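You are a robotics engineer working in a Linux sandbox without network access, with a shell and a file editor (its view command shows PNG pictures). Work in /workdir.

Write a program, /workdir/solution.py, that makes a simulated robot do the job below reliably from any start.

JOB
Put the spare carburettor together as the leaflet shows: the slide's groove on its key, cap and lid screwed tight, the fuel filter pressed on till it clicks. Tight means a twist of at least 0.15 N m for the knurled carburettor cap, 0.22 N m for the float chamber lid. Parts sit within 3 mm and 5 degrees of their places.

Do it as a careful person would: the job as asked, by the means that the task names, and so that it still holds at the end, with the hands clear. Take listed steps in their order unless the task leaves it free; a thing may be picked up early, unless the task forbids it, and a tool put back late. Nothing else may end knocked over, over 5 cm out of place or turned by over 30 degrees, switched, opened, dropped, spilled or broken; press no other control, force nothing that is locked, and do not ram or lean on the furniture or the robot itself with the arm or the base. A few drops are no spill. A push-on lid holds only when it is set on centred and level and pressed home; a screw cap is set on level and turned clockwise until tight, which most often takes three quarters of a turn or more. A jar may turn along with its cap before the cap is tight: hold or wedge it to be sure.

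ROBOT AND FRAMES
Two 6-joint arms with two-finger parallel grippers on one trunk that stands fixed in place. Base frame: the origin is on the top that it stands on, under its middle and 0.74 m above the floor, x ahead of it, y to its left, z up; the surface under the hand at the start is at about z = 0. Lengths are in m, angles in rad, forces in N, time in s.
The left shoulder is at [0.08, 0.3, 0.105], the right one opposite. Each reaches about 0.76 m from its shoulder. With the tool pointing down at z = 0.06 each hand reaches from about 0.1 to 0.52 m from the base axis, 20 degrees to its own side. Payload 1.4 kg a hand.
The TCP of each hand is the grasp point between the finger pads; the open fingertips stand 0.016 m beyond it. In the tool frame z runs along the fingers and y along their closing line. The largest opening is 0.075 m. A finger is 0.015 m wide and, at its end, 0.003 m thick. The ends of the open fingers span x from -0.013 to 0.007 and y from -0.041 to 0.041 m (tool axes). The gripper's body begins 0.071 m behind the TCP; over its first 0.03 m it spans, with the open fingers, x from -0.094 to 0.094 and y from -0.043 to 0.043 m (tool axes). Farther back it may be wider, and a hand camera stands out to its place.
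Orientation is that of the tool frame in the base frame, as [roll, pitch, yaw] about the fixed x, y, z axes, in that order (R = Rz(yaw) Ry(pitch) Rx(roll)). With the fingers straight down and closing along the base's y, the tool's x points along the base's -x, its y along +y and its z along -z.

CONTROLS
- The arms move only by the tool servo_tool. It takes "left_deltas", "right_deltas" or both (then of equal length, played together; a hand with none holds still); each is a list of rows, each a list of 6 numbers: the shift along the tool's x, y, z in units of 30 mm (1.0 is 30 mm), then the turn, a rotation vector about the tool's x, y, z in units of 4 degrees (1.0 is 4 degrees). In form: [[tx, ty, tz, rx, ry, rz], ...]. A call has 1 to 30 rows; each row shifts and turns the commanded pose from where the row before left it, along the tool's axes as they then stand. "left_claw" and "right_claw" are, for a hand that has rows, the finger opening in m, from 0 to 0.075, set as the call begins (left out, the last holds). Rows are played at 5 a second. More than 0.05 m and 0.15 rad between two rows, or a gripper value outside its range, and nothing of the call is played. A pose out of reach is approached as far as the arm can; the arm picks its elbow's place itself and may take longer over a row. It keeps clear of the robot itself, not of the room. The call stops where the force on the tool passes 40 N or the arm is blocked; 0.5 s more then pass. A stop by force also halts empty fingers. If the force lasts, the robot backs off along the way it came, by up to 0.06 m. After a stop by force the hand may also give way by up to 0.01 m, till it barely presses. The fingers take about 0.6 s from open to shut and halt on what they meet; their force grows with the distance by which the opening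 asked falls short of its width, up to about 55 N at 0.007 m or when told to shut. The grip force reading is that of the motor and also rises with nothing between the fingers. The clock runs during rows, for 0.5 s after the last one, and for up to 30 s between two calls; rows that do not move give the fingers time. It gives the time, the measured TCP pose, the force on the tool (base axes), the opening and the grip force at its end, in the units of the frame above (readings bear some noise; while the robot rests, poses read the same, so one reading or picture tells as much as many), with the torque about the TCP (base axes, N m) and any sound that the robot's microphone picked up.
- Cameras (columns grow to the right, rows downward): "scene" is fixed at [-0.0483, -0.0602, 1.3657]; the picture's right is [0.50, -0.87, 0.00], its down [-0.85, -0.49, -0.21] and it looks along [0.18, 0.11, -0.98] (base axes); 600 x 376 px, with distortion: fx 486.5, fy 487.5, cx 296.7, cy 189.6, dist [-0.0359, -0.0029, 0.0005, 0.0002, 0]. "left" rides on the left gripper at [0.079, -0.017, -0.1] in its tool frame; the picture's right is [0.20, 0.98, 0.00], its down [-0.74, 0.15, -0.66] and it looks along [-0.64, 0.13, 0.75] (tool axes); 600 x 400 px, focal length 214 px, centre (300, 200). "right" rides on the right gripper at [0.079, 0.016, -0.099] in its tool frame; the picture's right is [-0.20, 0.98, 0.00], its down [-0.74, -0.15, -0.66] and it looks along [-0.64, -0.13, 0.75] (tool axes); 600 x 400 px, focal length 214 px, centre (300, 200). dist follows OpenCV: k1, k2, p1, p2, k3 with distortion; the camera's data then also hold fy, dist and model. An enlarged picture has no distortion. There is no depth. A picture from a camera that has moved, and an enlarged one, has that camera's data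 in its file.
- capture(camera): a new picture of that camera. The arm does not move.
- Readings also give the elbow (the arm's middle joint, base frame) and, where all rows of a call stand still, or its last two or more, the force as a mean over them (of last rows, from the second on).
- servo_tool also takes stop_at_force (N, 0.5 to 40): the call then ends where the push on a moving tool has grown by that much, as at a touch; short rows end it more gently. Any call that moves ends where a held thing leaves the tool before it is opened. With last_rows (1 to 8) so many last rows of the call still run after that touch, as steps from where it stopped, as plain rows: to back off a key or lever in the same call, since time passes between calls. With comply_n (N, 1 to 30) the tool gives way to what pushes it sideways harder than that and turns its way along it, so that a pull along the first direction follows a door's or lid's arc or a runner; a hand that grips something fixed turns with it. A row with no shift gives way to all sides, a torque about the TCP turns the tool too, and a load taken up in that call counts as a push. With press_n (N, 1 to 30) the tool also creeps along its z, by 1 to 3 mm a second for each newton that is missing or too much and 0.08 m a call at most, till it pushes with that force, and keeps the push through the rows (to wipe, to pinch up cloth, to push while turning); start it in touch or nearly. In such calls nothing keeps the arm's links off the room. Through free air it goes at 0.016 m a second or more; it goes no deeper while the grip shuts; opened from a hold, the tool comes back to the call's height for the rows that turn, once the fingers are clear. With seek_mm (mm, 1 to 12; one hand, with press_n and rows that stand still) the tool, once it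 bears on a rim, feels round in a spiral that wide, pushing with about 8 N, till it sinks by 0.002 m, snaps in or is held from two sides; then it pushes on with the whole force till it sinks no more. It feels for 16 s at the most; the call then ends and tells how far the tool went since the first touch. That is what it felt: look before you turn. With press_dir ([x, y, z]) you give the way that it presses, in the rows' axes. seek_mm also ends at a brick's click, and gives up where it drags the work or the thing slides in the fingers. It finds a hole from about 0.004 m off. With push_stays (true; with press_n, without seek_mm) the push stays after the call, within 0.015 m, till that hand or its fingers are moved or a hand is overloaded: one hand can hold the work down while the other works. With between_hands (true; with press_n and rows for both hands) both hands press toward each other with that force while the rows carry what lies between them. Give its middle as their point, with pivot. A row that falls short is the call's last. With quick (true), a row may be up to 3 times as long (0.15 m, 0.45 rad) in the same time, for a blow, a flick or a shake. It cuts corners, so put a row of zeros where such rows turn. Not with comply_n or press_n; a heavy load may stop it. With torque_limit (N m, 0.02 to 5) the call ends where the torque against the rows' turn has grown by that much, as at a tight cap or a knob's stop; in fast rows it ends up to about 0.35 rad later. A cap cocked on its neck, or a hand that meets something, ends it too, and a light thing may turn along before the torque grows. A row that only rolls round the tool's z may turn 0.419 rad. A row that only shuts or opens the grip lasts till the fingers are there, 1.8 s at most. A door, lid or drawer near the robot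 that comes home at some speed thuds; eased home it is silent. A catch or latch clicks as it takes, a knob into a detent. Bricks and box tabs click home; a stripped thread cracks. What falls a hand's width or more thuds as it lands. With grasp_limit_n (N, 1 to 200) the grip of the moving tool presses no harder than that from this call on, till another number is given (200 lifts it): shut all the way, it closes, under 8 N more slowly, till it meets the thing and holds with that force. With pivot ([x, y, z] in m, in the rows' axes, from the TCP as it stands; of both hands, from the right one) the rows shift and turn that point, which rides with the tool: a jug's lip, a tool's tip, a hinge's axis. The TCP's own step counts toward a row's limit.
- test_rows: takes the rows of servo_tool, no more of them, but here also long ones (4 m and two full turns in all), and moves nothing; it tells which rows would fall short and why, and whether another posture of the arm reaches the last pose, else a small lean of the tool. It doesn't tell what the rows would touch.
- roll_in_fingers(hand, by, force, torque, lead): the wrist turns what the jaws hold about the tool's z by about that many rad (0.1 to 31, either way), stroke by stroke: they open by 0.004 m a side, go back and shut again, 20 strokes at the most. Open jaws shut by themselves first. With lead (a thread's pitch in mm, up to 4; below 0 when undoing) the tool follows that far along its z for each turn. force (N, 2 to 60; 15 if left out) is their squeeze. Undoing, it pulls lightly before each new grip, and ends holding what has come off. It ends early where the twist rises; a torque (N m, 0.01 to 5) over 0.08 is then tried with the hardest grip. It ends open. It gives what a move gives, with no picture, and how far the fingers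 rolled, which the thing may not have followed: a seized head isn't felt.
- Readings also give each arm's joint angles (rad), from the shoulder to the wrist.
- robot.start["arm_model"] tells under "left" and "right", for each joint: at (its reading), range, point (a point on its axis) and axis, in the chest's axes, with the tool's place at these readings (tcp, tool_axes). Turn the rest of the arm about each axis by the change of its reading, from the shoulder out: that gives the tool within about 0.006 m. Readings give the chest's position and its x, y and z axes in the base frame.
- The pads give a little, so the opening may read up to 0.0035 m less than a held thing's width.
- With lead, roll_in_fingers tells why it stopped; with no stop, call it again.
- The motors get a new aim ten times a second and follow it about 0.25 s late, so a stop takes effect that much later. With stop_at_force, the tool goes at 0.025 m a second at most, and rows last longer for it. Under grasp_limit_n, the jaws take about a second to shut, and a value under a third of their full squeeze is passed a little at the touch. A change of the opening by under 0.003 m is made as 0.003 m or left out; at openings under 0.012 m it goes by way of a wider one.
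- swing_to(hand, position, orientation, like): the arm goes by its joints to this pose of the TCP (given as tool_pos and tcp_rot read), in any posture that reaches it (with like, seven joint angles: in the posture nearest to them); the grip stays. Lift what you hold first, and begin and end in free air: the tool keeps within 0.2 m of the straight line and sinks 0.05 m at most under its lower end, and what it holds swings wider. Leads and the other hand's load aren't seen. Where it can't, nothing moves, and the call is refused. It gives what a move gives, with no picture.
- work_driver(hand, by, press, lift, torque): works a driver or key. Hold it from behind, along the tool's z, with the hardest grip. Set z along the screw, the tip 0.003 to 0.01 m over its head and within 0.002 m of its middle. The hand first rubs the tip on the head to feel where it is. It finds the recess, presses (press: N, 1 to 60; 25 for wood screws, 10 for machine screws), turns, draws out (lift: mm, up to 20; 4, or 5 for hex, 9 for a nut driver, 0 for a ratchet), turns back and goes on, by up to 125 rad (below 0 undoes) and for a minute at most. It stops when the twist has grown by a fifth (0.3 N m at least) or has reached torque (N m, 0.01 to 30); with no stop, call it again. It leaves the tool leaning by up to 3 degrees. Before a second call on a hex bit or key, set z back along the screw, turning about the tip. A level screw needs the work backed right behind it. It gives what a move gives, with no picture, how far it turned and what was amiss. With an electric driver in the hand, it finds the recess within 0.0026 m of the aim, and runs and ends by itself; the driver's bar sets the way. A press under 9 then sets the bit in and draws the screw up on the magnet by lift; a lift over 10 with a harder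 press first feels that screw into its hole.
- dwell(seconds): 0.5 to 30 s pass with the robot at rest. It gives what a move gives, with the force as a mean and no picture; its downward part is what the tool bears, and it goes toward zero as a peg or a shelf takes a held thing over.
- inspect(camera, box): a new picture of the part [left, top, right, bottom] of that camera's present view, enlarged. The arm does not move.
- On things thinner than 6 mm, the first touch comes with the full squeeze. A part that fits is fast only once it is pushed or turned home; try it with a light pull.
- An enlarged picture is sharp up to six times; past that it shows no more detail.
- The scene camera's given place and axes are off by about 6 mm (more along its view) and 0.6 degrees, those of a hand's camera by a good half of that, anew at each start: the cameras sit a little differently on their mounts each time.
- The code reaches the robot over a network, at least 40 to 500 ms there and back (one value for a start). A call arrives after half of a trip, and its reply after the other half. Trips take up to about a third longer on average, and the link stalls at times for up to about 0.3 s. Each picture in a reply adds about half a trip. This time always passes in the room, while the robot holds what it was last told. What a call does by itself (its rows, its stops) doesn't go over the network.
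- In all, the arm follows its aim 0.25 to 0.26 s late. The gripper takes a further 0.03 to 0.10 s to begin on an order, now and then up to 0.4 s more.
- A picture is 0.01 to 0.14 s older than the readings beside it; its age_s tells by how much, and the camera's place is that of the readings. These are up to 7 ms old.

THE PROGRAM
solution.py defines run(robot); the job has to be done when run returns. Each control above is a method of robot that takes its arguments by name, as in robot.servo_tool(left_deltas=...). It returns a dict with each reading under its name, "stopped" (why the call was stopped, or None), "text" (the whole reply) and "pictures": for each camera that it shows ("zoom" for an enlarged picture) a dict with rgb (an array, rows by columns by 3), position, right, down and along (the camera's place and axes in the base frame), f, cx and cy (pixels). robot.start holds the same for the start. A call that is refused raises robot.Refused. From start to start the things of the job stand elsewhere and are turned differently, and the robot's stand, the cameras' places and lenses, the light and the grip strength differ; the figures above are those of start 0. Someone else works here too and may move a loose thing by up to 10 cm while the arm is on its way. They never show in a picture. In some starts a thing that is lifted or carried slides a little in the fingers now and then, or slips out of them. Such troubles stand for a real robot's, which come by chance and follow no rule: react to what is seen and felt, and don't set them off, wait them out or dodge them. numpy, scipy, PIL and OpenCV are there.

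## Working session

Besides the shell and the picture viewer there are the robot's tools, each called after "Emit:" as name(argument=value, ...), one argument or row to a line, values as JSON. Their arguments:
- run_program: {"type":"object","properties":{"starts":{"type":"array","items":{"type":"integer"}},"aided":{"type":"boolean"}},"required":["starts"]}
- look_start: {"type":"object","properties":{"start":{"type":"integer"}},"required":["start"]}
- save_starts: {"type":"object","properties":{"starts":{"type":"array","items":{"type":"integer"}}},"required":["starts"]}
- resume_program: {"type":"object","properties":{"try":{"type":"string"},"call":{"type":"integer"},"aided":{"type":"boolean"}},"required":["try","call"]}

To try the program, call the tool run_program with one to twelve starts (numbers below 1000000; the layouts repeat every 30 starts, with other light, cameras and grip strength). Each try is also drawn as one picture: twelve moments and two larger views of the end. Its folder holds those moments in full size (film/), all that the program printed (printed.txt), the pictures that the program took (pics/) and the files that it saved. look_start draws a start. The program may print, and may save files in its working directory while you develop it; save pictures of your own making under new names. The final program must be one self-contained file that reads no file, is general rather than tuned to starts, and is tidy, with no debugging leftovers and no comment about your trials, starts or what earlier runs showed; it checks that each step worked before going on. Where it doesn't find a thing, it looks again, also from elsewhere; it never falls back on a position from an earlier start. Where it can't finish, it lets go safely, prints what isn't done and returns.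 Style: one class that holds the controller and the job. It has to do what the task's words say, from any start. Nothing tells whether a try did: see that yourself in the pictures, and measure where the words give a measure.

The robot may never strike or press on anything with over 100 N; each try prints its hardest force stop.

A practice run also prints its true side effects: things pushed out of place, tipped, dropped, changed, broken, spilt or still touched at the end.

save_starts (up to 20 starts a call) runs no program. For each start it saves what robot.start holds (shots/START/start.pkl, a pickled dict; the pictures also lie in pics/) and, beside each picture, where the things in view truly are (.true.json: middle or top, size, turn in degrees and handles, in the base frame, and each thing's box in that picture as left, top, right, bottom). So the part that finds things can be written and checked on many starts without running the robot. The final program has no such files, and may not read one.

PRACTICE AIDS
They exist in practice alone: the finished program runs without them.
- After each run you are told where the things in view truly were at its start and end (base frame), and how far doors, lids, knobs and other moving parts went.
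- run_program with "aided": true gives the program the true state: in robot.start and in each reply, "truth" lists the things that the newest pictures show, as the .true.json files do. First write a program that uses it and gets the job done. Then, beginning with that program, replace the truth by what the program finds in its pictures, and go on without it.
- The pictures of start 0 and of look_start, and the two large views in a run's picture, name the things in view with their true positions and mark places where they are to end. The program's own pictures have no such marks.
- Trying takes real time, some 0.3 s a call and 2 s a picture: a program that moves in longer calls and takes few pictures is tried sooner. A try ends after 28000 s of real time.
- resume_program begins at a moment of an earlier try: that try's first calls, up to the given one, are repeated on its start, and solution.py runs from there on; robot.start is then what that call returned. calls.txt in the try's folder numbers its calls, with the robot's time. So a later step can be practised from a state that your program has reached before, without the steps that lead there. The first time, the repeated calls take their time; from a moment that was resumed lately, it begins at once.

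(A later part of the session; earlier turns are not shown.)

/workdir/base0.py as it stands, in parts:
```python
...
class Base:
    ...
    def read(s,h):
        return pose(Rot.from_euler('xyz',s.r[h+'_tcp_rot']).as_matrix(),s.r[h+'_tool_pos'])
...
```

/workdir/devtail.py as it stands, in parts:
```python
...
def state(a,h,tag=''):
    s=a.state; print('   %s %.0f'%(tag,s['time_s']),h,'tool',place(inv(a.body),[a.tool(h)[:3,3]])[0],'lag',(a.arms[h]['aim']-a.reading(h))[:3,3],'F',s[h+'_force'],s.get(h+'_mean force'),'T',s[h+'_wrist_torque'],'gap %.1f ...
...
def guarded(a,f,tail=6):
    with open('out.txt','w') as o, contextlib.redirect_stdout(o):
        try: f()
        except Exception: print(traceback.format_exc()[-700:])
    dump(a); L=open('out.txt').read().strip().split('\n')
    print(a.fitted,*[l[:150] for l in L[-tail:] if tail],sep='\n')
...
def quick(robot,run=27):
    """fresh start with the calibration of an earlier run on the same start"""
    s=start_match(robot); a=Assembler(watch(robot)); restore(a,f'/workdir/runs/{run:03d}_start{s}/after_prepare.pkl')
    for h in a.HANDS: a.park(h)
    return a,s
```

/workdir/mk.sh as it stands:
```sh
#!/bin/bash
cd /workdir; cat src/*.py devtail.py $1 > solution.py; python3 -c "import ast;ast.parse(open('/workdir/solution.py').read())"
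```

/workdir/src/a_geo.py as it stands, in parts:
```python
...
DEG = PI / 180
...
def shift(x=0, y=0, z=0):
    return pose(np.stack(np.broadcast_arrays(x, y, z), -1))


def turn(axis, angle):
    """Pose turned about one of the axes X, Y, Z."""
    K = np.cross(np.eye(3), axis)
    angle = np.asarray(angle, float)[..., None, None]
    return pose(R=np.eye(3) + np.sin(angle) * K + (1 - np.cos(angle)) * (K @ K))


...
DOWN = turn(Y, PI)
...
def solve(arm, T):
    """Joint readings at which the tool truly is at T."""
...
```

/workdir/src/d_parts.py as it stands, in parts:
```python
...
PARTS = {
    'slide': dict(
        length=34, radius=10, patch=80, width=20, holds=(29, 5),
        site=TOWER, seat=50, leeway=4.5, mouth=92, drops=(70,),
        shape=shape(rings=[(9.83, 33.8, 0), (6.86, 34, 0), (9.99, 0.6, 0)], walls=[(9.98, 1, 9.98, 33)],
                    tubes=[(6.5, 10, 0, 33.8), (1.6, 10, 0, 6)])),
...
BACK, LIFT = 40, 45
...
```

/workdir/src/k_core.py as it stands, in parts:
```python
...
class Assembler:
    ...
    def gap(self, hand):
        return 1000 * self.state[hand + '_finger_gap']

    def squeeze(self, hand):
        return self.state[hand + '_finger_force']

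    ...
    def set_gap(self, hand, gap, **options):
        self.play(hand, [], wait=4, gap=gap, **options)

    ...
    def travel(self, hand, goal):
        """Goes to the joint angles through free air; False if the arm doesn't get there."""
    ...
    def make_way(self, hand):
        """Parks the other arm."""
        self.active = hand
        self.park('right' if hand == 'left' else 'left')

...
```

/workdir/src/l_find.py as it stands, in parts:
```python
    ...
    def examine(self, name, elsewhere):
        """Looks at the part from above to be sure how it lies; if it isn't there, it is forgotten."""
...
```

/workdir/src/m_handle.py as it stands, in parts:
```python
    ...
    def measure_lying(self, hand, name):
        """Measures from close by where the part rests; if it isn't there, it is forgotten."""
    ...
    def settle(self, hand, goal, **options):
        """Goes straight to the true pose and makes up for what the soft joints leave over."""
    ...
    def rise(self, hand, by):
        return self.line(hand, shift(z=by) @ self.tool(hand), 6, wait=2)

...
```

Emit:
run_program(
  starts=[0,16],
  aided=true,
)

```text
start 0: the program ran to its end; ended at 563 s after 331 calls; force stops 0; side effects: cb gasket broken; picture: runs/036_start0/film.png
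truly, at the start (base frame, m): spare carburettor middle [0.285, 0.077, 0.046], turned -90.0 degrees; throttle slide middle [0.207, 0.473, 0.017], turned -106.0 degrees; jet needle middle [0.385, 0.297, 0.033], turned -90.0 degrees; slide spring middle [0.391, 0.221, 0.005], turned -11.0 degrees; brass float middle [0.197, -0.235, 0.018], turned -164.0 degrees; red fibre washer middle [0.3, -0.233, 0.018], turned -90.0 degrees; float chamber lid middle [0.405, -0.192, 0.022], turned -144.0 degrees; fuel filter middle [0.461, -0.055, 0.01], turned -133.0 degrees; slide parts board middle [0.345, 0.342, 0.023], turned -90.0 degrees; float parts board middle [0.345, -0.188, 0.01], turned -90.0 degrees; carburettor leaflet middle [0.614, 0.039, 0.133], turned -95.0 degrees
truly, at the end (base frame, m): spare carburettor middle [0.285, 0.077, 0.046], turned -90.0 degrees; jet needle middle [0.385, 0.297, 0.033], turned -90.0 degrees; slide spring middle [0.391, 0.221, 0.005], turned -11.0 degrees; brass float middle [0.197, -0.235, 0.018], turned -164.0 degrees; red fibre washer middle [0.3, -0.233, 0.018], turned -90.0 degrees; knurled carburettor cap middle [0.252, 0.4, 0.022], turned -18.0 degrees; float chamber lid middle [0.405, -0.192, 0.022], turned -144.0 degrees; fuel filter middle [0.461, -0.055, 0.01], turned -133.0 degrees; float parts board middle [0.345, -0.188, 0.01], turned -90.0 degrees; slide parts board middle [0.345, 0.342, 0.023], turned -90.0 degrees; carburettor leaflet middle [0.614, 0.039, 0.133], turned -95.0 degrees
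[]

start 16: the program ran to its end; ended at 507 s after 333 calls; force stops 0; side effects: cb gasket broken; picture: runs/036_start16/film.png
truly, at the start (base frame, m): spare carburettor middle [0.285, -0.023, 0.046], turned -90.0 degrees; throttle slide middle [0.215, 0.191, 0.017], turned 71.0 degrees; jet needle middle [0.385, 0.197, 0.033], turned -90.0 degrees; slide spring middle [0.279, 0.379, 0.013], turned -172.0 degrees; brass float middle [0.274, -0.207, 0.027], turned 170.0 degrees; red fibre washer middle [0.296, -0.326, 0.018], turned -85.0 degrees; knurled carburettor cap middle [0.389, 0.341, 0.022], turned 98.0 degrees; float chamber lid middle [0.195, -0.358, 0.013], turned 134.0 degrees; fuel filter middle [0.488, -0.163, 0.01], turned 80.0 degrees; slide parts board middle [0.345, 0.242, 0.023], turned -90.0 degrees; float parts board middle [0.337, -0.278, 0.01], turned -85.0 degrees; carburettor leaflet middle [0.63, -0.04, 0.133], turned -91.0 degrees
truly, at the end (base frame, m): spare carburettor middle [0.285, -0.023, 0.046], turned -90.0 degrees; throttle slide middle [0.215, 0.191, 0.017], turned 71.0 degrees; jet needle middle [0.385, 0.197, 0.033], turned -90.0 degrees; slide spring middle [0.279, 0.379, 0.013], turned -172.0 degrees; brass float middle [0.274, -0.207, 0.027], turned 170.0 degrees; red fibre washer middle [0.296, -0.326, 0.018], turned -85.0 degrees; knurled carburettor cap middle [0.389, 0.341, 0.022], turned 98.0 degrees; float chamber lid middle [0.195, -0.358, 0.013], turned 134.0 degrees; fuel filter middle [0.488, -0.163, 0.01], turned 80.0 degrees; float parts board middle [0.337, -0.278, 0.01], turned -85.0 degrees; slide parts board middle [0.345, 0.242, 0.023], turned -90.0 degrees; carburettor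 leaflet middle [0.63, -0.04, 0.133], turned -91.0 degrees
[]
```

```bash
cd /workdir; for s in 0 16; do echo == $s; grep -E '^R ' runs/036_start$s/out.txt; done; tail -32 runs/036_start0/out.txt | grep -v '^R' | cut -c1-200
```

```text
== 0
R air 3.2 4 {} 52.00>52.0/0 51.80>52.0/0 51.60>52.0/0 51.40>51.0/0 51.20>51.0/0 51.00>51.0/0 50.80>51.0/0 50.60>51.0/0 50.40>50.0/0 50.20>50.0/0 50.00>50.0/0 49.80>50.0/0 49.60>50.0/0 49.40>49.0/0
R air 4 4 {} 52.00>52.0/0 51.80>52.0/0 51.60>52.0/0 51.40>51.0/0 51.20>51.0/0 51.00>51.0/0 50.80>51.0/0 50.60>51.0/0 50.40>50.0/0 50.20>50.0/0 50.00>50.0/0 49.80>50.0/0 49.60>50.0/0 49.40>49.0/0
R air 9 4 {} 52.00>52.0/0 51.80>52.0/0 51.60>52.0/0 51.40>51.0/0 51.20>51.0/0 51.00>51.0/0 50.80>51.0/0 50.60>51.0/0 50.40>50.0/0 50.20>50.0/0 50.00>50.0/0 49.80>50.0/0 49.60>50.0/0 49.40>49.0/0
R air 4 4 {'grasp_limit_n': 4} 52.00>52.0/0 51.80>52.0/0 51.60>52.0/0 51.40>51.0/0 51.20>51.0/0 51.00>52.0/0 50.80>51.0/0 50.60>51.0/0 50.40>50.0/0 50.20>50.0/0 50.00>50.0/0 49.80>50.0/0 49.60>50.0/0 49.40>49.0/0
R ring 3.2 4 {} 51.40>51.5/0 51.20>51.5/0 51.00>50.8/2 50.80>51.0/0 50.60>51.0/0 50.40>50.7/4 50.20>50.7/6 50.00>50.7/5 49.80>50.7/5 49.60>50.7/6 49.40>50.5/7 49.20>50.5/7 49.00>50.3/10 48.80>50.3/10 48.60>50.3/10 48.40>50.3/10 48.20>50.2/15
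R ring 4 4 {} 51.40>51.2/0 51.20>51.2/0 51.00>51.2/0 50.80>51.2/0 50.60>50.7/4 50.40>50.7/4! 50.20>50.7/5 50.00>50.7/5 49.80>50.7/6 49.60>50.7/5 49.40>50.5/7 49.20>50.5/7 49.00>50.3/10 48.80>50.3/11 48.60>50.3/11 48.40>50.3/11 48.20>50.3/11
R ring 9 4 {} 51.40>51.3/0 51.20>51.3/0 51.00>51.3/0 50.80>50.8/2 50.60>50.8/1 50.40>50.7/4 50.20>50.7/5 50.00>50.7/5 49.80>50.7/5 49.60>50.7/6 49.40>50.5/7 49.20>50.5/7 49.00>50.3/10 48.80>50.3/12 48.60>50.3/11 48.40>50.3/11 48.20>50.3/11
R ring 4 1 {} 51.40>51.3/0 51.20>51.3/0 51.00>51.3/0 50.80>50.8/3 50.60>50.8/1 50.40>50.7/4 50.20>50.7/5 50.00>50.7/5 49.80>50.7/6 49.60>50.7/5 49.40>50.0/21 49.20>50.5/8 49.00>50.3/10 48.80>50.3/11 48.60>50.3/11 48.40>50.3/11 48.20>50.3/11
R ring 4 4 {'grasp_limit_n': 4} 51.40>51.3/0 51.20>51.3/0 51.00>51.3/0 50.80>51.3/0 50.60>50.8/3 50.40>50.2/13 50.20>50.8/2 50.00>50.7/5 49.80>49.8/52! 49.60>50.7/5 49.40>50.7/5 49.20>50.7/6 49.00>50.7/5 48.80>50.7/6 48.60>50.7/5 48.40>50.7/5 48.20>50.7/6
R ring 4 4 {'grasp_limit_n': 12} 51.40>51.7/0 51.20>51.7/0 51.00>50.8/2 50.80>51.0/1 50.60>52.0/0 50.40>49.8/51 50.20>49.8/51! 50.00>50.7/5 49.80>50.7/5 49.60>50.5/7 49.40>50.7/5 49.20>50.5/7 49.00>50.2/14 48.80>50.3/11 48.60>50.2/15 48.40>50.5/8 48.20>50.5/8
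== 16
R air 3.2 4 {} 52.00>52.1/0 51.80>52.1/0 51.60>52.1/0 51.40>51.0/0 51.20>51.0/0 51.00>51.0/0 50.80>51.0/0 50.60>51.0/0 50.40>50.1/0 50.20>50.1/0 50.00>50.1/0 49.80>50.1/0 49.60>50.1/0 49.40>49.0/0
R air 4 4 {} 52.00>52.1/0 51.80>52.1/0 51.60>52.1/0 51.40>51.0/0 51.20>51.0/0 51.00>51.0/0 50.80>51.0/0 50.60>51.0/0 50.40>50.1/0 50.20>50.1/0 50.00>50.1/0 49.80>50.1/0 49.60>50.1/0 49.40>49.0/0
R air 9 4 {} 52.00>52.1/0 51.80>52.1/0 51.60>52.1/0 51.40>51.0/0 51.20>51.0/0 51.00>51.0/0 50.80>51.0/0 50.60>51.0/0 50.40>50.1/0 50.20>50.1/0 50.00>50.1/0 49.80>50.1/0 49.60>50.1/0 49.40>49.0/0
R air 4 4 {'grasp_limit_n': 4} 52.00>52.1/0 51.80>52.1/0 51.60>52.1/0 51.40>51.0/0 51.20>52.1/0 51.00>52.1/0 50.80>51.0/0 50.60>51.0/0 50.40>50.1/0 50.20>50.1/0 50.00>50.1/0 49.80>51.0/0 49.60>50.1/0 49.40>49.0/0
R ring 3.2 4 {} 51.40>51.5/0 51.20>51.5/0 51.00>50.7/1 50.80>51.0/0 50.60>51.0/0 50.40>49.8/47 50.20>50.7/4 50.00>50.7/4 49.80>50.4/5 49.60>50.4/5 49.40>50.4/6 49.20>50.4/7 49.00>50.1/10 48.80>50.1/14 48.60>50.1/14 48.40>50.1/13 48.20>50.1/14
R ring 4 4 {} 51.40>51.0/0 51.20>51.0/0 51.00>51.0/0 50.80>51.0/0 50.60>50.7/3 50.40>50.7/1 50.20>50.7/4 50.00>50.7/4 49.80>50.4/5 49.60>50.4/5 49.40>50.4/7 49.20>50.4/6 49.00>50.1/10 48.80>50.1/13 48.60>50.1/11 48.40>50.4/10 48.20>50.1/14
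R ring 9 4 {} 51.40>51.0/0 51.20>51.0/0 51.00>51.0/0 50.80>51.0/0 50.60>51.0/0 50.40>50.7/3 50.20>50.7/5 50.00>50.4/5 49.80>50.4/5 49.60>50.4/5 49.40>50.4/7 49.20>50.4/6 49.00>50.1/11 48.80>50.1/13 48.60>50.1/10 48.40>50.4/11 48.20>50.1/14
R ring 4 1 {} 51.40>51.0/0 51.20>51.0/0 51.00>51.0/0 50.80>51.0/0 50.60>51.0/0 50.40>50.7/3 50.20>50.7/4 50.00>50.4/6 49.80>50.4/5 49.60>50.4/5 49.40>50.4/6 49.20>50.1/20 49.00>50.1/10 48.80>50.1/19 48.60>50.1/10 48.40>50.1/10 48.20>50.1/14
R ring 4 4 {'grasp_limit_n': 4} 51.40>51.0/0 51.20>51.0/0 51.00>52.1/0 50.80>51.0/0 50.60>51.0/0 50.40>50.7/3 50.20>49.8/46 50.00>49.8/48! 49.80>50.4/4 49.60>50.4/5 49.40>50.4/5 49.20>50.4/6 49.00>50.4/6 48.80>50.4/6 48.60>50.4/6 48.40>50.4/5 48.20>50.4/5
R ring 4 4 {'grasp_limit_n': 12} 51.40>52.4/0 51.20>52.4/0 51.00>52.4/0 50.80>52.4/0 50.60>50.4/5 50.40>51.5/0 50.20>51.5/0 50.00>51.5/0 49.80>51.5/0 49.60>50.4/9 49.40>50.4/6 49.20>50.1/10 49.00>50.1/12 48.80>50.1/13 48.60>50.1/12 48.40>50.1/13 48.20>50.1/12
  215 #125 settle [-0.01  0.53 -0.81  0.01  0.09  0.14]
   ! servo_tool stopped in row 4 (right hand): the held thing left the tool; the commanded pose is now the measured one []
   ! servo_tool stopped in row 4 (right hand): the held thing left the tool; the commanded pose is now the measured one []
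   ! servo_tool stopped in row 4 (right hand): the held thing left the tool; the commanded pose is now the measured one []
time_s: 558.9
left_tool_pos: [0.3105, 0.3785, 0.2019]
left_tcp_rot: [3.136, 0.337, -2.843]
left_force: [-0.6, 0.1, 0.6]
left_mean force: [-0.1, 0.2, -0.1]
left_wrist_torque: [0.01, 0.02, 0.0]
left_finger_gap: 0.075
left_finger_force: 0.2
left_joint angles: [-0.302, -0.136, 0.0, 1.639, 1.302, 1.574, -0.003]
left_elbow: [0.0448, 0.295, 0.3669]
right_tool_pos: [0.298, -0.2302, 0.0304]
right_tcp_rot: [3.119, 0.021, -3.126]
right_force: [-0.7, -0.4, -0.4]
right_mean force: [0.03, -0.13, 0.15]
right_wrist_torque: [0.01, 0.0, 0.01]
right_finger_gap: 0.0505
right_finger_force: 7.5
right_joint angles: [0.236, 0.119, 0.0, 2.082, 0.916, 1.553, 0.218]
right_elbow: [0.1101, -0.288, 0.367]
right joints allow a turn about the tool's z of: [1.92, -2.443]
chest position: [-0.0001, 0.0002, 0.1051]
chest axes: [[1.0, 0.0, 0.0], [0.0, 1.0, 0.0], [0.0, 0.0, 1.0]]
```

```bash
cd /workdir; cat > x10.py <<'E'
def to_washer(a,gap=62,yaw=0):
    a.examine('washer',False); hand='right'; arm=a.arms[hand]
    grasp=shift(z=1)@turn(Z,yaw*DEG)@DOWN@shift(2,0,-14)
    T=a.things['washer'][0]; T=T@turn(Z,-np.arctan2(T[1,0],T[0,0])+np.arctan2(*a.things['right board'][0][1::-1,0])); a.things['washer']=(T,PARTS['washer']['shape'])
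    a.make_way(hand); a.set_gap(hand,gap,grasp_limit_n=200)
    a.travel(hand,solve(arm,a.things['washer'][0]@grasp@shift(z=-BACK)))
    for back in (14,0):
        a.measure_lying(hand,'washer'); a.settle(hand,a.things['washer'][0]@grasp@shift(z=-back),step=8)
    return hand
CASES={0:(62,0,49.4),1:(62,0,49.0),2:(62,0,48.6),4:(62,0,48.2),6:(62,15,47.8),9:(62,15,47.4),11:(62,15,47.0),12:(62,0,49.3),13:(31,0,37.5),15:(31,0,39),16:(31,0,42),19:(31,0,60)}
def run(robot):
    a,s=quick(robot,29)
    def f():
        g0,yaw,g=CASES[s]
        hand=to_washer(a,g0,yaw); r=[]
        for k in range(15):
            a.set_gap(hand,54 if g0>50 else 31); a.set_gap(hand,g)
            r.append('%.1f/%.0f%s'%(a.gap(hand),a.squeeze(hand),'!' if a.state['stopped'] else ''))
        print('R',CASES[s],*r)
        a.set_gap(hand,g0); a.rise(hand,40)
    guarded(a,f,0)
E
./mk.sh x10.py
```

```text
(no output)
```

Emit:
run_program(
  starts=[0,1,2,4,6,9,11,12,13,15,16,19],
  aided=true,
)

```text
start 0: the program ran to its end; ended at 82 s after 47 calls; force stops 0; side effects: cb gasket broken; picture: runs/037_start0/film.png
truly, at the start (base frame, m): spare carburettor middle [0.285, 0.077, 0.046], turned -90.0 degrees; throttle slide middle [0.207, 0.473, 0.017], turned -106.0 degrees; jet needle middle [0.385, 0.297, 0.033], turned -90.0 degrees; slide spring middle [0.391, 0.221, 0.005], turned -11.0 degrees; brass float middle [0.197, -0.235, 0.018], turned -164.0 degrees; red fibre washer middle [0.3, -0.233, 0.018], turned -90.0 degrees; float chamber lid middle [0.405, -0.192, 0.022], turned -144.0 degrees; fuel filter middle [0.461, -0.055, 0.01], turned -133.0 degrees; slide parts board middle [0.345, 0.342, 0.023], turned -90.0 degrees; float parts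 board middle [0.345, -0.188, 0.01], turned -90.0 degrees; carburettor leaflet middle [0.614, 0.039, 0.133], turned -95.0 degrees
truly, at the end (base frame, m): spare carburettor middle [0.285, 0.077, 0.046], turned -90.0 degrees; jet needle middle [0.385, 0.297, 0.033], turned -90.0 degrees; slide spring middle [0.391, 0.221, 0.005], turned -11.0 degrees; brass float middle [0.197, -0.235, 0.018], turned -164.0 degrees; red fibre washer middle [0.3, -0.232, 0.018], turned -90.0 degrees; knurled carburettor cap middle [0.252, 0.4, 0.022], turned -18.0 degrees; float chamber lid middle [0.405, -0.192, 0.022], turned -144.0 degrees; fuel filter middle [0.461, -0.055, 0.01], turned -133.0 degrees; float parts board middle [0.345, -0.188, 0.01], turned -90.0 degrees; slide parts board middle [0.345, 0.342, 0.023], turned -90.0 degrees; carburettor leaflet middle [0.614, 0.039, 0.133], turned -95.0 degrees
[]

start 1: the program ran to its end; ended at 75 s after 45 calls; force stops 0; side effects: cb gasket broken; picture: runs/037_start1/film.png
truly, at the start (base frame, m): spare carburettor middle [0.235, 0.027, 0.046], turned -90.0 degrees; throttle slide middle [0.242, 0.366, 0.026], turned -124.0 degrees; slide spring middle [0.39, 0.193, 0.013], turned 37.0 degrees; brass float middle [0.14, -0.191, 0.018], turned 129.0 degrees; red fibre washer middle [0.25, -0.283, 0.018], turned -90.0 degrees; knurled carburettor cap middle [0.335, 0.174, 0.013], turned 56.0 degrees; float chamber lid middle [0.178, -0.264, 0.018], turned -86.0 degrees; fuel filter middle [0.285, -0.097, 0.01], turned 102.0 degrees; float parts board middle [0.295, -0.238, 0.01], turned -90.0 degrees; slide parts board middle [0.244, 0.347, 0.023], turned -78.0 degrees; carburettor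 leaflet middle [0.517, -0.027, 0.133], turned -91.0 degrees
truly, at the end (base frame, m): spare carburettor middle [0.235, 0.027, 0.046], turned -90.0 degrees; throttle slide middle [0.242, 0.366, 0.026], turned -124.0 degrees; slide spring middle [0.39, 0.193, 0.013], turned 37.0 degrees; brass float middle [0.14, -0.191, 0.018], turned 129.0 degrees; red fibre washer middle [0.25, -0.283, 0.018], turned -90.0 degrees; knurled carburettor cap middle [0.335, 0.174, 0.013], turned 56.0 degrees; float chamber lid middle [0.178, -0.264, 0.018], turned -86.0 degrees; fuel filter middle [0.285, -0.097, 0.01], turned 102.0 degrees; float parts board middle [0.295, -0.238, 0.01], turned -90.0 degrees; slide parts board middle [0.244, 0.347, 0.023], turned -78.0 degrees; carburettor leaflet middle [0.517, -0.027, 0.133], turned -91.0 degrees
[]

start 2: the program ran to its end; ended at 83 s after 47 calls; force stops 0; side effects: none; picture: runs/037_start2/film.png
truly, at the start (base frame, m): spare carburettor middle [0.235, 0.027, 0.046], turned -90.0 degrees; throttle slide middle [0.437, 0.43, 0.017], turned -107.0 degrees; jet needle middle [0.335, 0.247, 0.033], turned -90.0 degrees; slide spring middle [0.321, 0.133, 0.013], turned 14.0 degrees; brass float middle [0.367, -0.114, 0.018], turned 117.0 degrees; red fibre washer middle [0.23, -0.292, 0.018], turned -92.0 degrees; knurled carburettor cap middle [0.447, 0.357, 0.013], turned 97.0 degrees; float chamber lid middle [0.225, -0.141, 0.021], turned 90.0 degrees; fuel filter middle [0.143, -0.247, 0.01], turned 68.0 degrees; slide parts board middle [0.295, 0.292, 0.023], turned -90.0 degrees; float parts board middle [0.277, -0.249, 0.01], turned -92.0 degrees; carburettor leaflet middle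 [0.537, 0.031, 0.133], turned -98.0 degrees
truly, at the end (base frame, m): spare carburettor middle [0.235, 0.027, 0.046], turned -90.0 degrees; throttle slide middle [0.437, 0.43, 0.017], turned -107.0 degrees; jet needle middle [0.335, 0.247, 0.033], turned -90.0 degrees; slide spring middle [0.321, 0.133, 0.013], turned 14.0 degrees; brass float middle [0.367, -0.114, 0.018], turned 117.0 degrees; red fibre washer middle [0.23, -0.293, 0.018], turned -92.0 degrees; knurled carburettor cap middle [0.447, 0.357, 0.013], turned 97.0 degrees; float chamber lid middle [0.225, -0.141, 0.021], turned 90.0 degrees; fuel filter middle [0.143, -0.247, 0.01], turned 68.0 degrees; float parts board middle [0.277, -0.249, 0.01], turned -92.0 degrees; slide parts board middle [0.295, 0.292, 0.023], turned -90.0 degrees; carburettor leaflet middle [0.537, 0.031, 0.133], turned -98.0 degrees
[]

start 4: the program ran to its end; ended at 78 s after 47 calls; force stops 0; side effects: none; picture: runs/037_start4/film.png
truly, at the start (base frame, m): spare carburettor middle [0.285, 0.077, 0.046], turned -90.0 degrees; throttle slide middle [0.411, 0.209, 0.017], turned 27.0 degrees; jet needle middle [0.385, 0.297, 0.033], turned -90.0 degrees; slide spring middle [0.223, 0.287, 0.013], turned -99.0 degrees; brass float middle [0.266, -0.058, 0.018], turned -120.0 degrees; red fibre washer middle [0.273, -0.251, 0.018], turned -84.0 degrees; knurled carburettor cap middle [0.468, 0.38, 0.013], turned 13.0 degrees; float chamber lid middle [0.486, -0.221, 0.013], turned 141.0 degrees; fuel filter middle [0.305, -0.326, 0.01], turned 47.0 degrees; slide parts board middle [0.345, 0.342, 0.023], turned -90.0 degrees; float parts board middle [0.313, -0.202, 0.01], turned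 -84.0 degrees; carburettor leaflet middle [0.609, 0.089, 0.133], turned -95.0 degrees
truly, at the end (base frame, m): spare carburettor middle [0.285, 0.077, 0.046], turned -90.0 degrees; throttle slide middle [0.411, 0.209, 0.017], turned 27.0 degrees; jet needle middle [0.385, 0.297, 0.033], turned -90.0 degrees; slide spring middle [0.223, 0.287, 0.013], turned -99.0 degrees; brass float middle [0.266, -0.058, 0.018], turned -120.0 degrees; red fibre washer middle [0.274, -0.251, 0.018], turned -84.0 degrees; knurled carburettor cap middle [0.468, 0.38, 0.013], turned 13.0 degrees; float chamber lid middle [0.486, -0.221, 0.013], turned 141.0 degrees; fuel filter middle [0.305, -0.326, 0.01], turned 47.0 degrees; float parts board middle [0.313, -0.202, 0.01], turned -84.0 degrees; slide parts board middle [0.345, 0.342, 0.023], turned -90.0 degrees; carburettor leaflet middle [0.609, 0.089, 0.133], turned -95.0 degrees
[]

start 6: the program ran to its end; ended at 91 s after 47 calls; force stops 0; side effects: none; picture: runs/037_start6/film.png
truly, at the start (base frame, m): spare carburettor middle [0.285, 0.027, 0.046], turned -90.0 degrees; throttle slide middle [0.325, 0.398, 0.026], turned 42.0 degrees; jet needle middle [0.364, 0.303, 0.033], turned -87.0 degrees; slide spring middle [0.349, 0.341, 0.022], turned 41.0 degrees; brass float middle [0.266, -0.381, 0.018], turned 174.0 degrees; red fibre washer middle [0.3, -0.283, 0.018], turned -90.0 degrees; knurled carburettor cap middle [0.405, 0.32, 0.022], turned -109.0 degrees; float chamber lid middle [0.391, -0.229, 0.022], turned -105.0 degrees; fuel filter middle [0.22, -0.278, 0.01], turned 101.0 degrees; float parts board middle [0.345, -0.238, 0.01], turned -90.0 degrees; slide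 parts board middle [0.322, 0.346, 0.023], turned -87.0 degrees; carburettor leaflet middle [0.586, -0.101, 0.133], turned -94.0 degrees
truly, at the end (base frame, m): spare carburettor middle [0.285, 0.027, 0.046], turned -90.0 degrees; throttle slide middle [0.325, 0.398, 0.026], turned 42.0 degrees; jet needle middle [0.364, 0.303, 0.033], turned -87.0 degrees; slide spring middle [0.349, 0.341, 0.022], turned 41.0 degrees; brass float middle [0.266, -0.381, 0.018], turned 174.0 degrees; red fibre washer middle [0.3, -0.283, 0.018], turned -89.0 degrees; knurled carburettor cap middle [0.405, 0.32, 0.022], turned -109.0 degrees; float chamber lid middle [0.391, -0.229, 0.022], turned -105.0 degrees; fuel filter middle [0.22, -0.278, 0.01], turned 101.0 degrees; float parts board middle [0.345, -0.238, 0.01], turned -90.0 degrees; slide parts board middle [0.322, 0.346, 0.023], turned -87.0 degrees; carburettor leaflet middle [0.586, -0.101, 0.133], turned -94.0 degrees
[]

start 9: the program ran to its end; ended at 86 s after 47 calls; force stops 0; side effects: none; picture: runs/037_start9/film.png
truly, at the start (base frame, m): spare carburettor middle [0.235, 0.077, 0.046], turned -90.0 degrees; throttle slide middle [0.334, 0.323, 0.026], turned -25.0 degrees; slide spring middle [0.305, 0.405, 0.022], turned 28.0 degrees; brass float middle [0.286, -0.071, 0.018], turned 58.0 degrees; red fibre washer middle [0.254, -0.266, 0.018], turned -83.0 degrees; knurled carburettor cap middle [0.306, 0.506, 0.019], turned -28.0 degrees; float chamber lid middle [0.343, -0.227, 0.022], turned 48.0 degrees; fuel filter middle [0.248, -0.342, 0.011], turned -90.0 degrees; float parts board middle [0.293, -0.216, 0.01], turned -83.0 degrees; slide parts board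 middle [0.273, 0.398, 0.023], turned -122.0 degrees; carburettor leaflet middle [0.535, 0.018, 0.133], turned -94.0 degrees
truly, at the end (base frame, m): spare carburettor middle [0.235, 0.077, 0.046], turned -90.0 degrees; throttle slide middle [0.334, 0.323, 0.026], turned -25.0 degrees; slide spring middle [0.305, 0.405, 0.022], turned 28.0 degrees; brass float middle [0.286, -0.071, 0.018], turned 58.0 degrees; red fibre washer middle [0.254, -0.267, 0.018], turned -82.0 degrees; knurled carburettor cap middle [0.306, 0.506, 0.019], turned -28.0 degrees; float chamber lid middle [0.343, -0.227, 0.022], turned 48.0 degrees; fuel filter middle [0.247, -0.342, 0.011], turned -117.0 degrees; float parts board middle [0.293, -0.216, 0.01], turned -83.0 degrees; slide parts board middle [0.273, 0.398, 0.023], turned -122.0 degrees; carburettor leaflet middle [0.535, 0.018, 0.133], turned -94.0 degrees
[]

start 11: the program ran to its end; ended at 84 s after 45 calls; force stops 0; side effects: none; picture: runs/037_start11/film.png
truly, at the start (base frame, m): spare carburettor middle [0.285, -0.073, 0.046], turned -90.0 degrees; throttle slide middle [0.283, 0.299, 0.026], turned -175.0 degrees; jet needle middle [0.372, 0.167, 0.033], turned -94.0 degrees; slide spring middle [0.355, 0.204, 0.022], turned 65.0 degrees; brass float middle [0.238, -0.199, 0.018], turned 16.0 degrees; red fibre washer middle [0.3, -0.383, 0.018], turned -90.0 degrees; knurled carburettor cap middle [0.493, 0.259, 0.013], turned -99.0 degrees; float chamber lid middle [0.461, -0.193, 0.013], turned 77.0 degrees; fuel filter middle [0.364, -0.463, 0.01], turned -29.0 degrees; float parts board middle [0.345, -0.338, 0.01], turned -90.0 degrees; slide parts board middle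 [0.335, 0.215, 0.023], turned -94.0 degrees; carburettor leaflet middle [0.625, -0.079, 0.133], turned -90.0 degrees
truly, at the end (base frame, m): spare carburettor middle [0.285, -0.073, 0.046], turned -90.0 degrees; throttle slide middle [0.283, 0.299, 0.026], turned -175.0 degrees; jet needle middle [0.372, 0.167, 0.033], turned -94.0 degrees; slide spring middle [0.355, 0.204, 0.022], turned 65.0 degrees; brass float middle [0.238, -0.199, 0.018], turned 16.0 degrees; red fibre washer middle [0.3, -0.382, 0.018], turned -90.0 degrees; knurled carburettor cap middle [0.493, 0.259, 0.013], turned -99.0 degrees; float chamber lid middle [0.461, -0.193, 0.013], turned 77.0 degrees; fuel filter middle [0.364, -0.463, 0.01], turned -29.0 degrees; float parts board middle [0.345, -0.338, 0.01], turned -90.0 degrees; slide parts board middle [0.335, 0.215, 0.023], turned -94.0 degrees; carburettor leaflet middle [0.625, -0.079, 0.133], turned -90.0 degrees
[]

start 12: the program ran to its end; ended at 81 s after 47 calls; force stops 0; side effects: cb gasket broken; picture: runs/037_start12/film.png
truly, at the start (base frame, m): spare carburettor middle [0.185, 0.027, 0.046], turned -90.0 degrees; throttle slide middle [0.194, 0.337, 0.026], turned -42.0 degrees; slide spring middle [0.376, 0.296, 0.013], turned -67.0 degrees; brass float middle [0.337, -0.165, 0.027], turned 125.0 degrees; red fibre washer middle [0.2, -0.283, 0.018], turned -90.0 degrees; knurled carburettor cap middle [0.288, 0.228, 0.022], turned -94.0 degrees; float chamber lid middle [0.153, -0.393, 0.013], turned -30.0 degrees; fuel filter middle [0.209, -0.175, 0.019], turned -62.0 degrees; float parts board middle [0.245, -0.238, 0.01], turned -90.0 degrees; slide parts board middle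 [0.22, 0.312, 0.023], turned -90.0 degrees; carburettor leaflet middle [0.488, -0.037, 0.133], turned -90.0 degrees
truly, at the end (base frame, m): spare carburettor middle [0.185, 0.027, 0.046], turned -90.0 degrees; throttle slide middle [0.194, 0.337, 0.026], turned -42.0 degrees; slide spring middle [0.376, 0.296, 0.013], turned -67.0 degrees; brass float middle [0.337, -0.165, 0.027], turned 125.0 degrees; red fibre washer middle [0.202, -0.282, 0.018], turned -90.0 degrees; knurled carburettor cap middle [0.288, 0.228, 0.022], turned -94.0 degrees; float chamber lid middle [0.153, -0.393, 0.013], turned -30.0 degrees; fuel filter middle [0.209, -0.177, 0.019], turned -78.0 degrees; float parts board middle [0.245, -0.238, 0.01], turned -90.0 degrees; slide parts board middle [0.22, 0.312, 0.023], turned -90.0 degrees; carburettor leaflet middle [0.488, -0.037, 0.133], turned -90.0 degrees
[]

start 13: the program ran to its end; ended at 76 s after 47 calls; force stops 0; side effects: cb gasket broken; picture: runs/037_start13/film.png
truly, at the start (base frame, m): spare carburettor middle [0.285, 0.027, 0.046], turned -90.0 degrees; throttle slide middle [0.195, 0.408, 0.017], turned 23.0 degrees; jet needle middle [0.385, 0.247, 0.033], turned -90.0 degrees; slide spring middle [0.199, 0.264, 0.013], turned 8.0 degrees; brass float middle [0.229, -0.137, 0.023], turned 49.0 degrees; red fibre washer middle [0.265, -0.29, 0.018], turned -76.0 degrees; knurled carburettor cap middle [0.485, 0.302, 0.013], turned 16.0 degrees; float chamber lid middle [0.305, -0.124, 0.02], turned -65.0 degrees; fuel filter middle [0.202, -0.229, 0.019], turned 12.0 degrees; slide parts board middle [0.345, 0.292, 0.023], turned -90.0 degrees; float parts board middle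 [0.298, -0.236, 0.01], turned -76.0 degrees; carburettor leaflet middle [0.588, 0.028, 0.133], turned -91.0 degrees
truly, at the end (base frame, m): spare carburettor middle [0.285, 0.027, 0.046], turned -90.0 degrees; jet needle middle [0.385, 0.247, 0.033], turned -90.0 degrees; slide spring middle [0.199, 0.264, 0.013], turned 8.0 degrees; brass float middle [0.229, -0.136, 0.023], turned 49.0 degrees; red fibre washer middle [0.265, -0.29, 0.018], turned -75.0 degrees; knurled carburettor cap middle [0.485, 0.302, 0.013], turned 16.0 degrees; float chamber lid middle [0.305, -0.124, 0.02], turned -65.0 degrees; fuel filter middle [0.202, -0.229, 0.019], turned 12.0 degrees; float parts board middle [0.298, -0.236, 0.01], turned -76.0 degrees; slide parts board middle [0.345, 0.292, 0.023], turned -90.0 degrees; carburettor leaflet middle [0.588, 0.028, 0.133], turned -91.0 degrees
[]

start 15: the program ran to its end; ended at 93 s after 47 calls; force stops 0; side effects: cb gasket broken; picture: runs/037_start15/film.png
truly, at the start (base frame, m): spare carburettor middle [0.285, -0.073, 0.046], turned -90.0 degrees; throttle slide middle [0.307, 0.342, 0.017], turned -116.0 degrees; jet needle middle [0.385, 0.147, 0.033], turned -90.0 degrees; slide spring middle [0.443, 0.071, 0.013], turned -28.0 degrees; brass float middle [0.403, -0.243, 0.027], turned 145.0 degrees; red fibre washer middle [0.3, -0.383, 0.018], turned -90.0 degrees; knurled carburettor cap middle [0.462, 0.271, 0.013], turned -61.0 degrees; float chamber lid middle [0.484, -0.326, 0.013], turned 119.0 degrees; fuel filter middle [0.217, -0.35, 0.01], turned -167.0 degrees; float parts board middle [0.345, -0.338, 0.01], turned -90.0 degrees; slide parts board middle [0.345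, 0.192, 0.023], turned -90.0 degrees; carburettor leaflet middle [0.602, 0.005, 0.133], turned -92.0 degrees
truly, at the end (base frame, m): spare carburettor middle [0.285, -0.073, 0.046], turned -90.0 degrees; throttle slide middle [0.307, 0.342, 0.017], turned -116.0 degrees; jet needle middle [0.385, 0.147, 0.033], turned -90.0 degrees; slide spring middle [0.443, 0.071, 0.013], turned -28.0 degrees; brass float middle [0.403, -0.243, 0.027], turned 145.0 degrees; red fibre washer middle [0.299, -0.384, 0.018], turned -90.0 degrees; knurled carburettor cap middle [0.462, 0.271, 0.013], turned -61.0 degrees; fuel filter middle [0.217, -0.35, 0.01], turned -167.0 degrees; float parts board middle [0.345, -0.338, 0.01], turned -90.0 degrees; slide parts board middle [0.345, 0.192, 0.023], turned -90.0 degrees
[]

start 16: the program ran to its end; ended at 147 s after 46 calls; force stops 0; side effects: cb gasket broken; picture: runs/037_start16/film.png
truly, at the start (base frame, m): spare carburettor middle [0.285, -0.023, 0.046], turned -90.0 degrees; throttle slide middle [0.215, 0.191, 0.017], turned 71.0 degrees; jet needle middle [0.385, 0.197, 0.033], turned -90.0 degrees; slide spring middle [0.279, 0.379, 0.013], turned -172.0 degrees; brass float middle [0.274, -0.207, 0.027], turned 170.0 degrees; red fibre washer middle [0.296, -0.326, 0.018], turned -85.0 degrees; knurled carburettor cap middle [0.389, 0.341, 0.022], turned 98.0 degrees; float chamber lid middle [0.195, -0.358, 0.013], turned 134.0 degrees; fuel filter middle [0.488, -0.163, 0.01], turned 80.0 degrees; slide parts board middle [0.345, 0.242, 0.023], turned -90.0 degrees; float parts board middle [0.337, -0.278, 0.01], turned -85.0 degrees; carburettor leaflet middle [0.63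, -0.04, 0.133], turned -91.0 degrees
truly, at the end (base frame, m): spare carburettor middle [0.285, -0.023, 0.046], turned -90.0 degrees; throttle slide middle [0.215, 0.191, 0.017], turned 71.0 degrees; jet needle middle [0.385, 0.197, 0.033], turned -90.0 degrees; slide spring middle [0.279, 0.379, 0.013], turned -172.0 degrees; brass float middle [0.274, -0.207, 0.027], turned 170.0 degrees; red fibre washer middle [0.295, -0.327, 0.018], turned -98.0 degrees; knurled carburettor cap middle [0.389, 0.341, 0.022], turned 98.0 degrees; float chamber lid middle [0.195, -0.358, 0.013], turned 134.0 degrees; fuel filter middle [0.488, -0.163, 0.01], turned 80.0 degrees; float parts board middle [0.337, -0.278, 0.01], turned -85.0 degrees; slide parts board middle [0.345, 0.242, 0.023], turned -90.0 degrees; carburettor leaflet middle [0.63, -0.04, 0.133], turned -91.0 degrees
[]

start 19: the program ran to its end; ended at 153 s after 47 calls; force stops 0; side effects: cb gasket broken; picture: runs/037_start19/film.png
truly, at the start (base frame, m): spare carburettor middle [0.285, 0.127, 0.046], turned -90.0 degrees; jet needle middle [0.346, 0.391, 0.033], turned -81.0 degrees; slide spring middle [0.274, 0.378, 0.022], turned 98.0 degrees; brass float middle [0.266, -0.022, 0.018], turned 94.0 degrees; red fibre washer middle [0.298, -0.215, 0.018], turned -91.0 degrees; knurled carburettor cap middle [0.398, 0.491, 0.018], turned -112.0 degrees; float chamber lid middle [0.387, -0.081, 0.022], turned 139.0 degrees; fuel filter middle [0.314, -0.109, 0.019], turned 83.0 degrees; float parts board middle [0.344, -0.17, 0.01], turned -91.0 degrees; slide parts board middle [0.299, 0.428, 0.023], turned -81.0 degrees; carburettor leaflet middle [0.595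, 0.21, 0.133], turned -81.0 degrees
truly, at the end (base frame, m): spare carburettor middle [0.285, 0.127, 0.046], turned -90.0 degrees; throttle slide middle [0.177, 0.409, 0.01], turned -81.0 degrees; jet needle middle [0.346, 0.391, 0.033], turned -81.0 degrees; slide spring middle [0.274, 0.378, 0.022], turned 98.0 degrees; brass float middle [0.266, -0.022, 0.018], turned 94.0 degrees; red fibre washer middle [0.298, -0.214, 0.018], turned -86.0 degrees; knurled carburettor cap middle [0.398, 0.491, 0.018], turned -112.0 degrees; float chamber lid middle [0.387, -0.08, 0.022], turned 139.0 degrees; fuel filter middle [0.315, -0.108, 0.019], turned 25.0 degrees; float parts board middle [0.344, -0.17, 0.01], turned -91.0 degrees; slide parts board middle [0.299, 0.428, 0.023], turned -81.0 degrees; carburettor leaflet middle [0.595, 0.21, 0.133], turned -81.0 degrees
[]
```

```bash
cd /workdir; for s in 0 1 2 4 6 9 11 12 13 15 16 19; do echo -n "$s "; grep -E '^R |Error' runs/037_start$s/out.txt; done
```

```text
0 R (62, 0, 49.4) 50.5/7 50.7/6 50.7/6 50.5/7 50.7/6 50.7/6 50.5/7 50.7/6 50.7/6 50.5/8 50.7/6 50.7/5 50.5/8 50.7/6 50.7/6
1 R (62, 0, 49.0) 50.7/8 50.3/12 50.3/11 50.3/12 50.3/12 50.3/11 50.3/11 50.3/12 50.3/11 50.3/12 50.3/11 50.3/11 50.3/11 50.3/12 50.3/11
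2 R (62, 0, 48.6) 50.5/8 50.5/10 50.5/10 50.5/10 50.5/10 50.5/10 50.5/10 50.5/10 50.5/11 50.5/10 50.5/10 50.5/10 50.5/10 50.5/10 50.5/10
4 R (62, 0, 48.2) 50.0/15 50.0/16 50.0/16 50.0/16 50.0/16 50.0/16 50.0/16 50.0/16 50.0/15 50.0/15 50.0/16 50.0/15 50.0/16 50.0/16 50.0/16
6 R (62, 15, 47.8) 49.0/16 49.0/15 49.0/15 49.0/15 49.0/15 49.0/14 49.0/15 49.0/16 49.0/15 49.0/15 49.0/15 48.8/14 48.8/15 48.8/15 48.8/15
9 R (62, 15, 47.4) 49.0/15 49.0/15 49.0/15 49.0/15 49.0/15 49.0/15 49.0/15 49.0/16 49.0/15 49.0/15 49.0/15 49.0/14 49.0/15 49.0/15 49.0/15
11 R (62, 15, 47.0) 48.8/11 48.8/12 48.8/11 48.8/11 48.8/12 48.8/11 48.8/12 48.8/11 48.8/11 48.8/11 48.8/11 48.8/11 48.8/12 48.8/11 48.8/11
12 R (62, 0, 49.3) 50.5/8 50.5/7 50.5/7 50.5/7 50.5/7 50.5/7 50.5/7 50.5/7 50.5/6 50.5/7 50.5/6 50.5/7 50.5/6 50.5/6 50.5/8
13 R (31, 0, 37.5) 34.2/0 34.4/0 34.2/0 34.8/0 33.6/0 33.8/0 34.2/0 34.0/0 34.2/0 34.0/0 34.0/0 33.8/0 33.8/0 33.8/0 33.8/0
15 R (31, 0, 39) 35.4/0 34.7/0 35.7/0 35.7/0 35.7/0 35.7/0 35.7/0 35.7/0 35.7/0 35.7/0 35.4/0 35.7/0 35.9/0 35.9/0 35.9/0
16 R (31, 0, 42) 35.3/0 34.7/0 34.7/0 35.0/0 35.0/0 34.7/0 35.3/0 35.3/0 35.6/0 36.4/0 36.7/0 36.7/0 36.7/0 36.7/0 36.4/0
19 R (31, 0, 60) 35.2/0 34.1/0 35.0/0 34.8/0 34.5/0 35.2/0 35.2/0 35.2/0 35.2/0 35.2/0 35.2/0 35.4/0 35.4/0 35.4/0 35.2/0
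```

```bash
cd /workdir; python3 - <<'E'
import re
s=open('x10.py').read()
s=re.sub(r'CASES=.*','CASES={0:(62,15,47.4),1:(62,15,47.4),12:(62,15,47.4),2:(62,0,47.4),4:(62,8,47.4),6:(62,11,47.4),9:(62,0,47.8),11:(62,8,47.8),13:(62,15,47.8),15:(62,15,47.8),16:(62,15,47.4),19:(62,15,47.0)}',s)
open('x10.py','w').write(s)
E
./mk.sh x10.py
```

```text
(no output)
```

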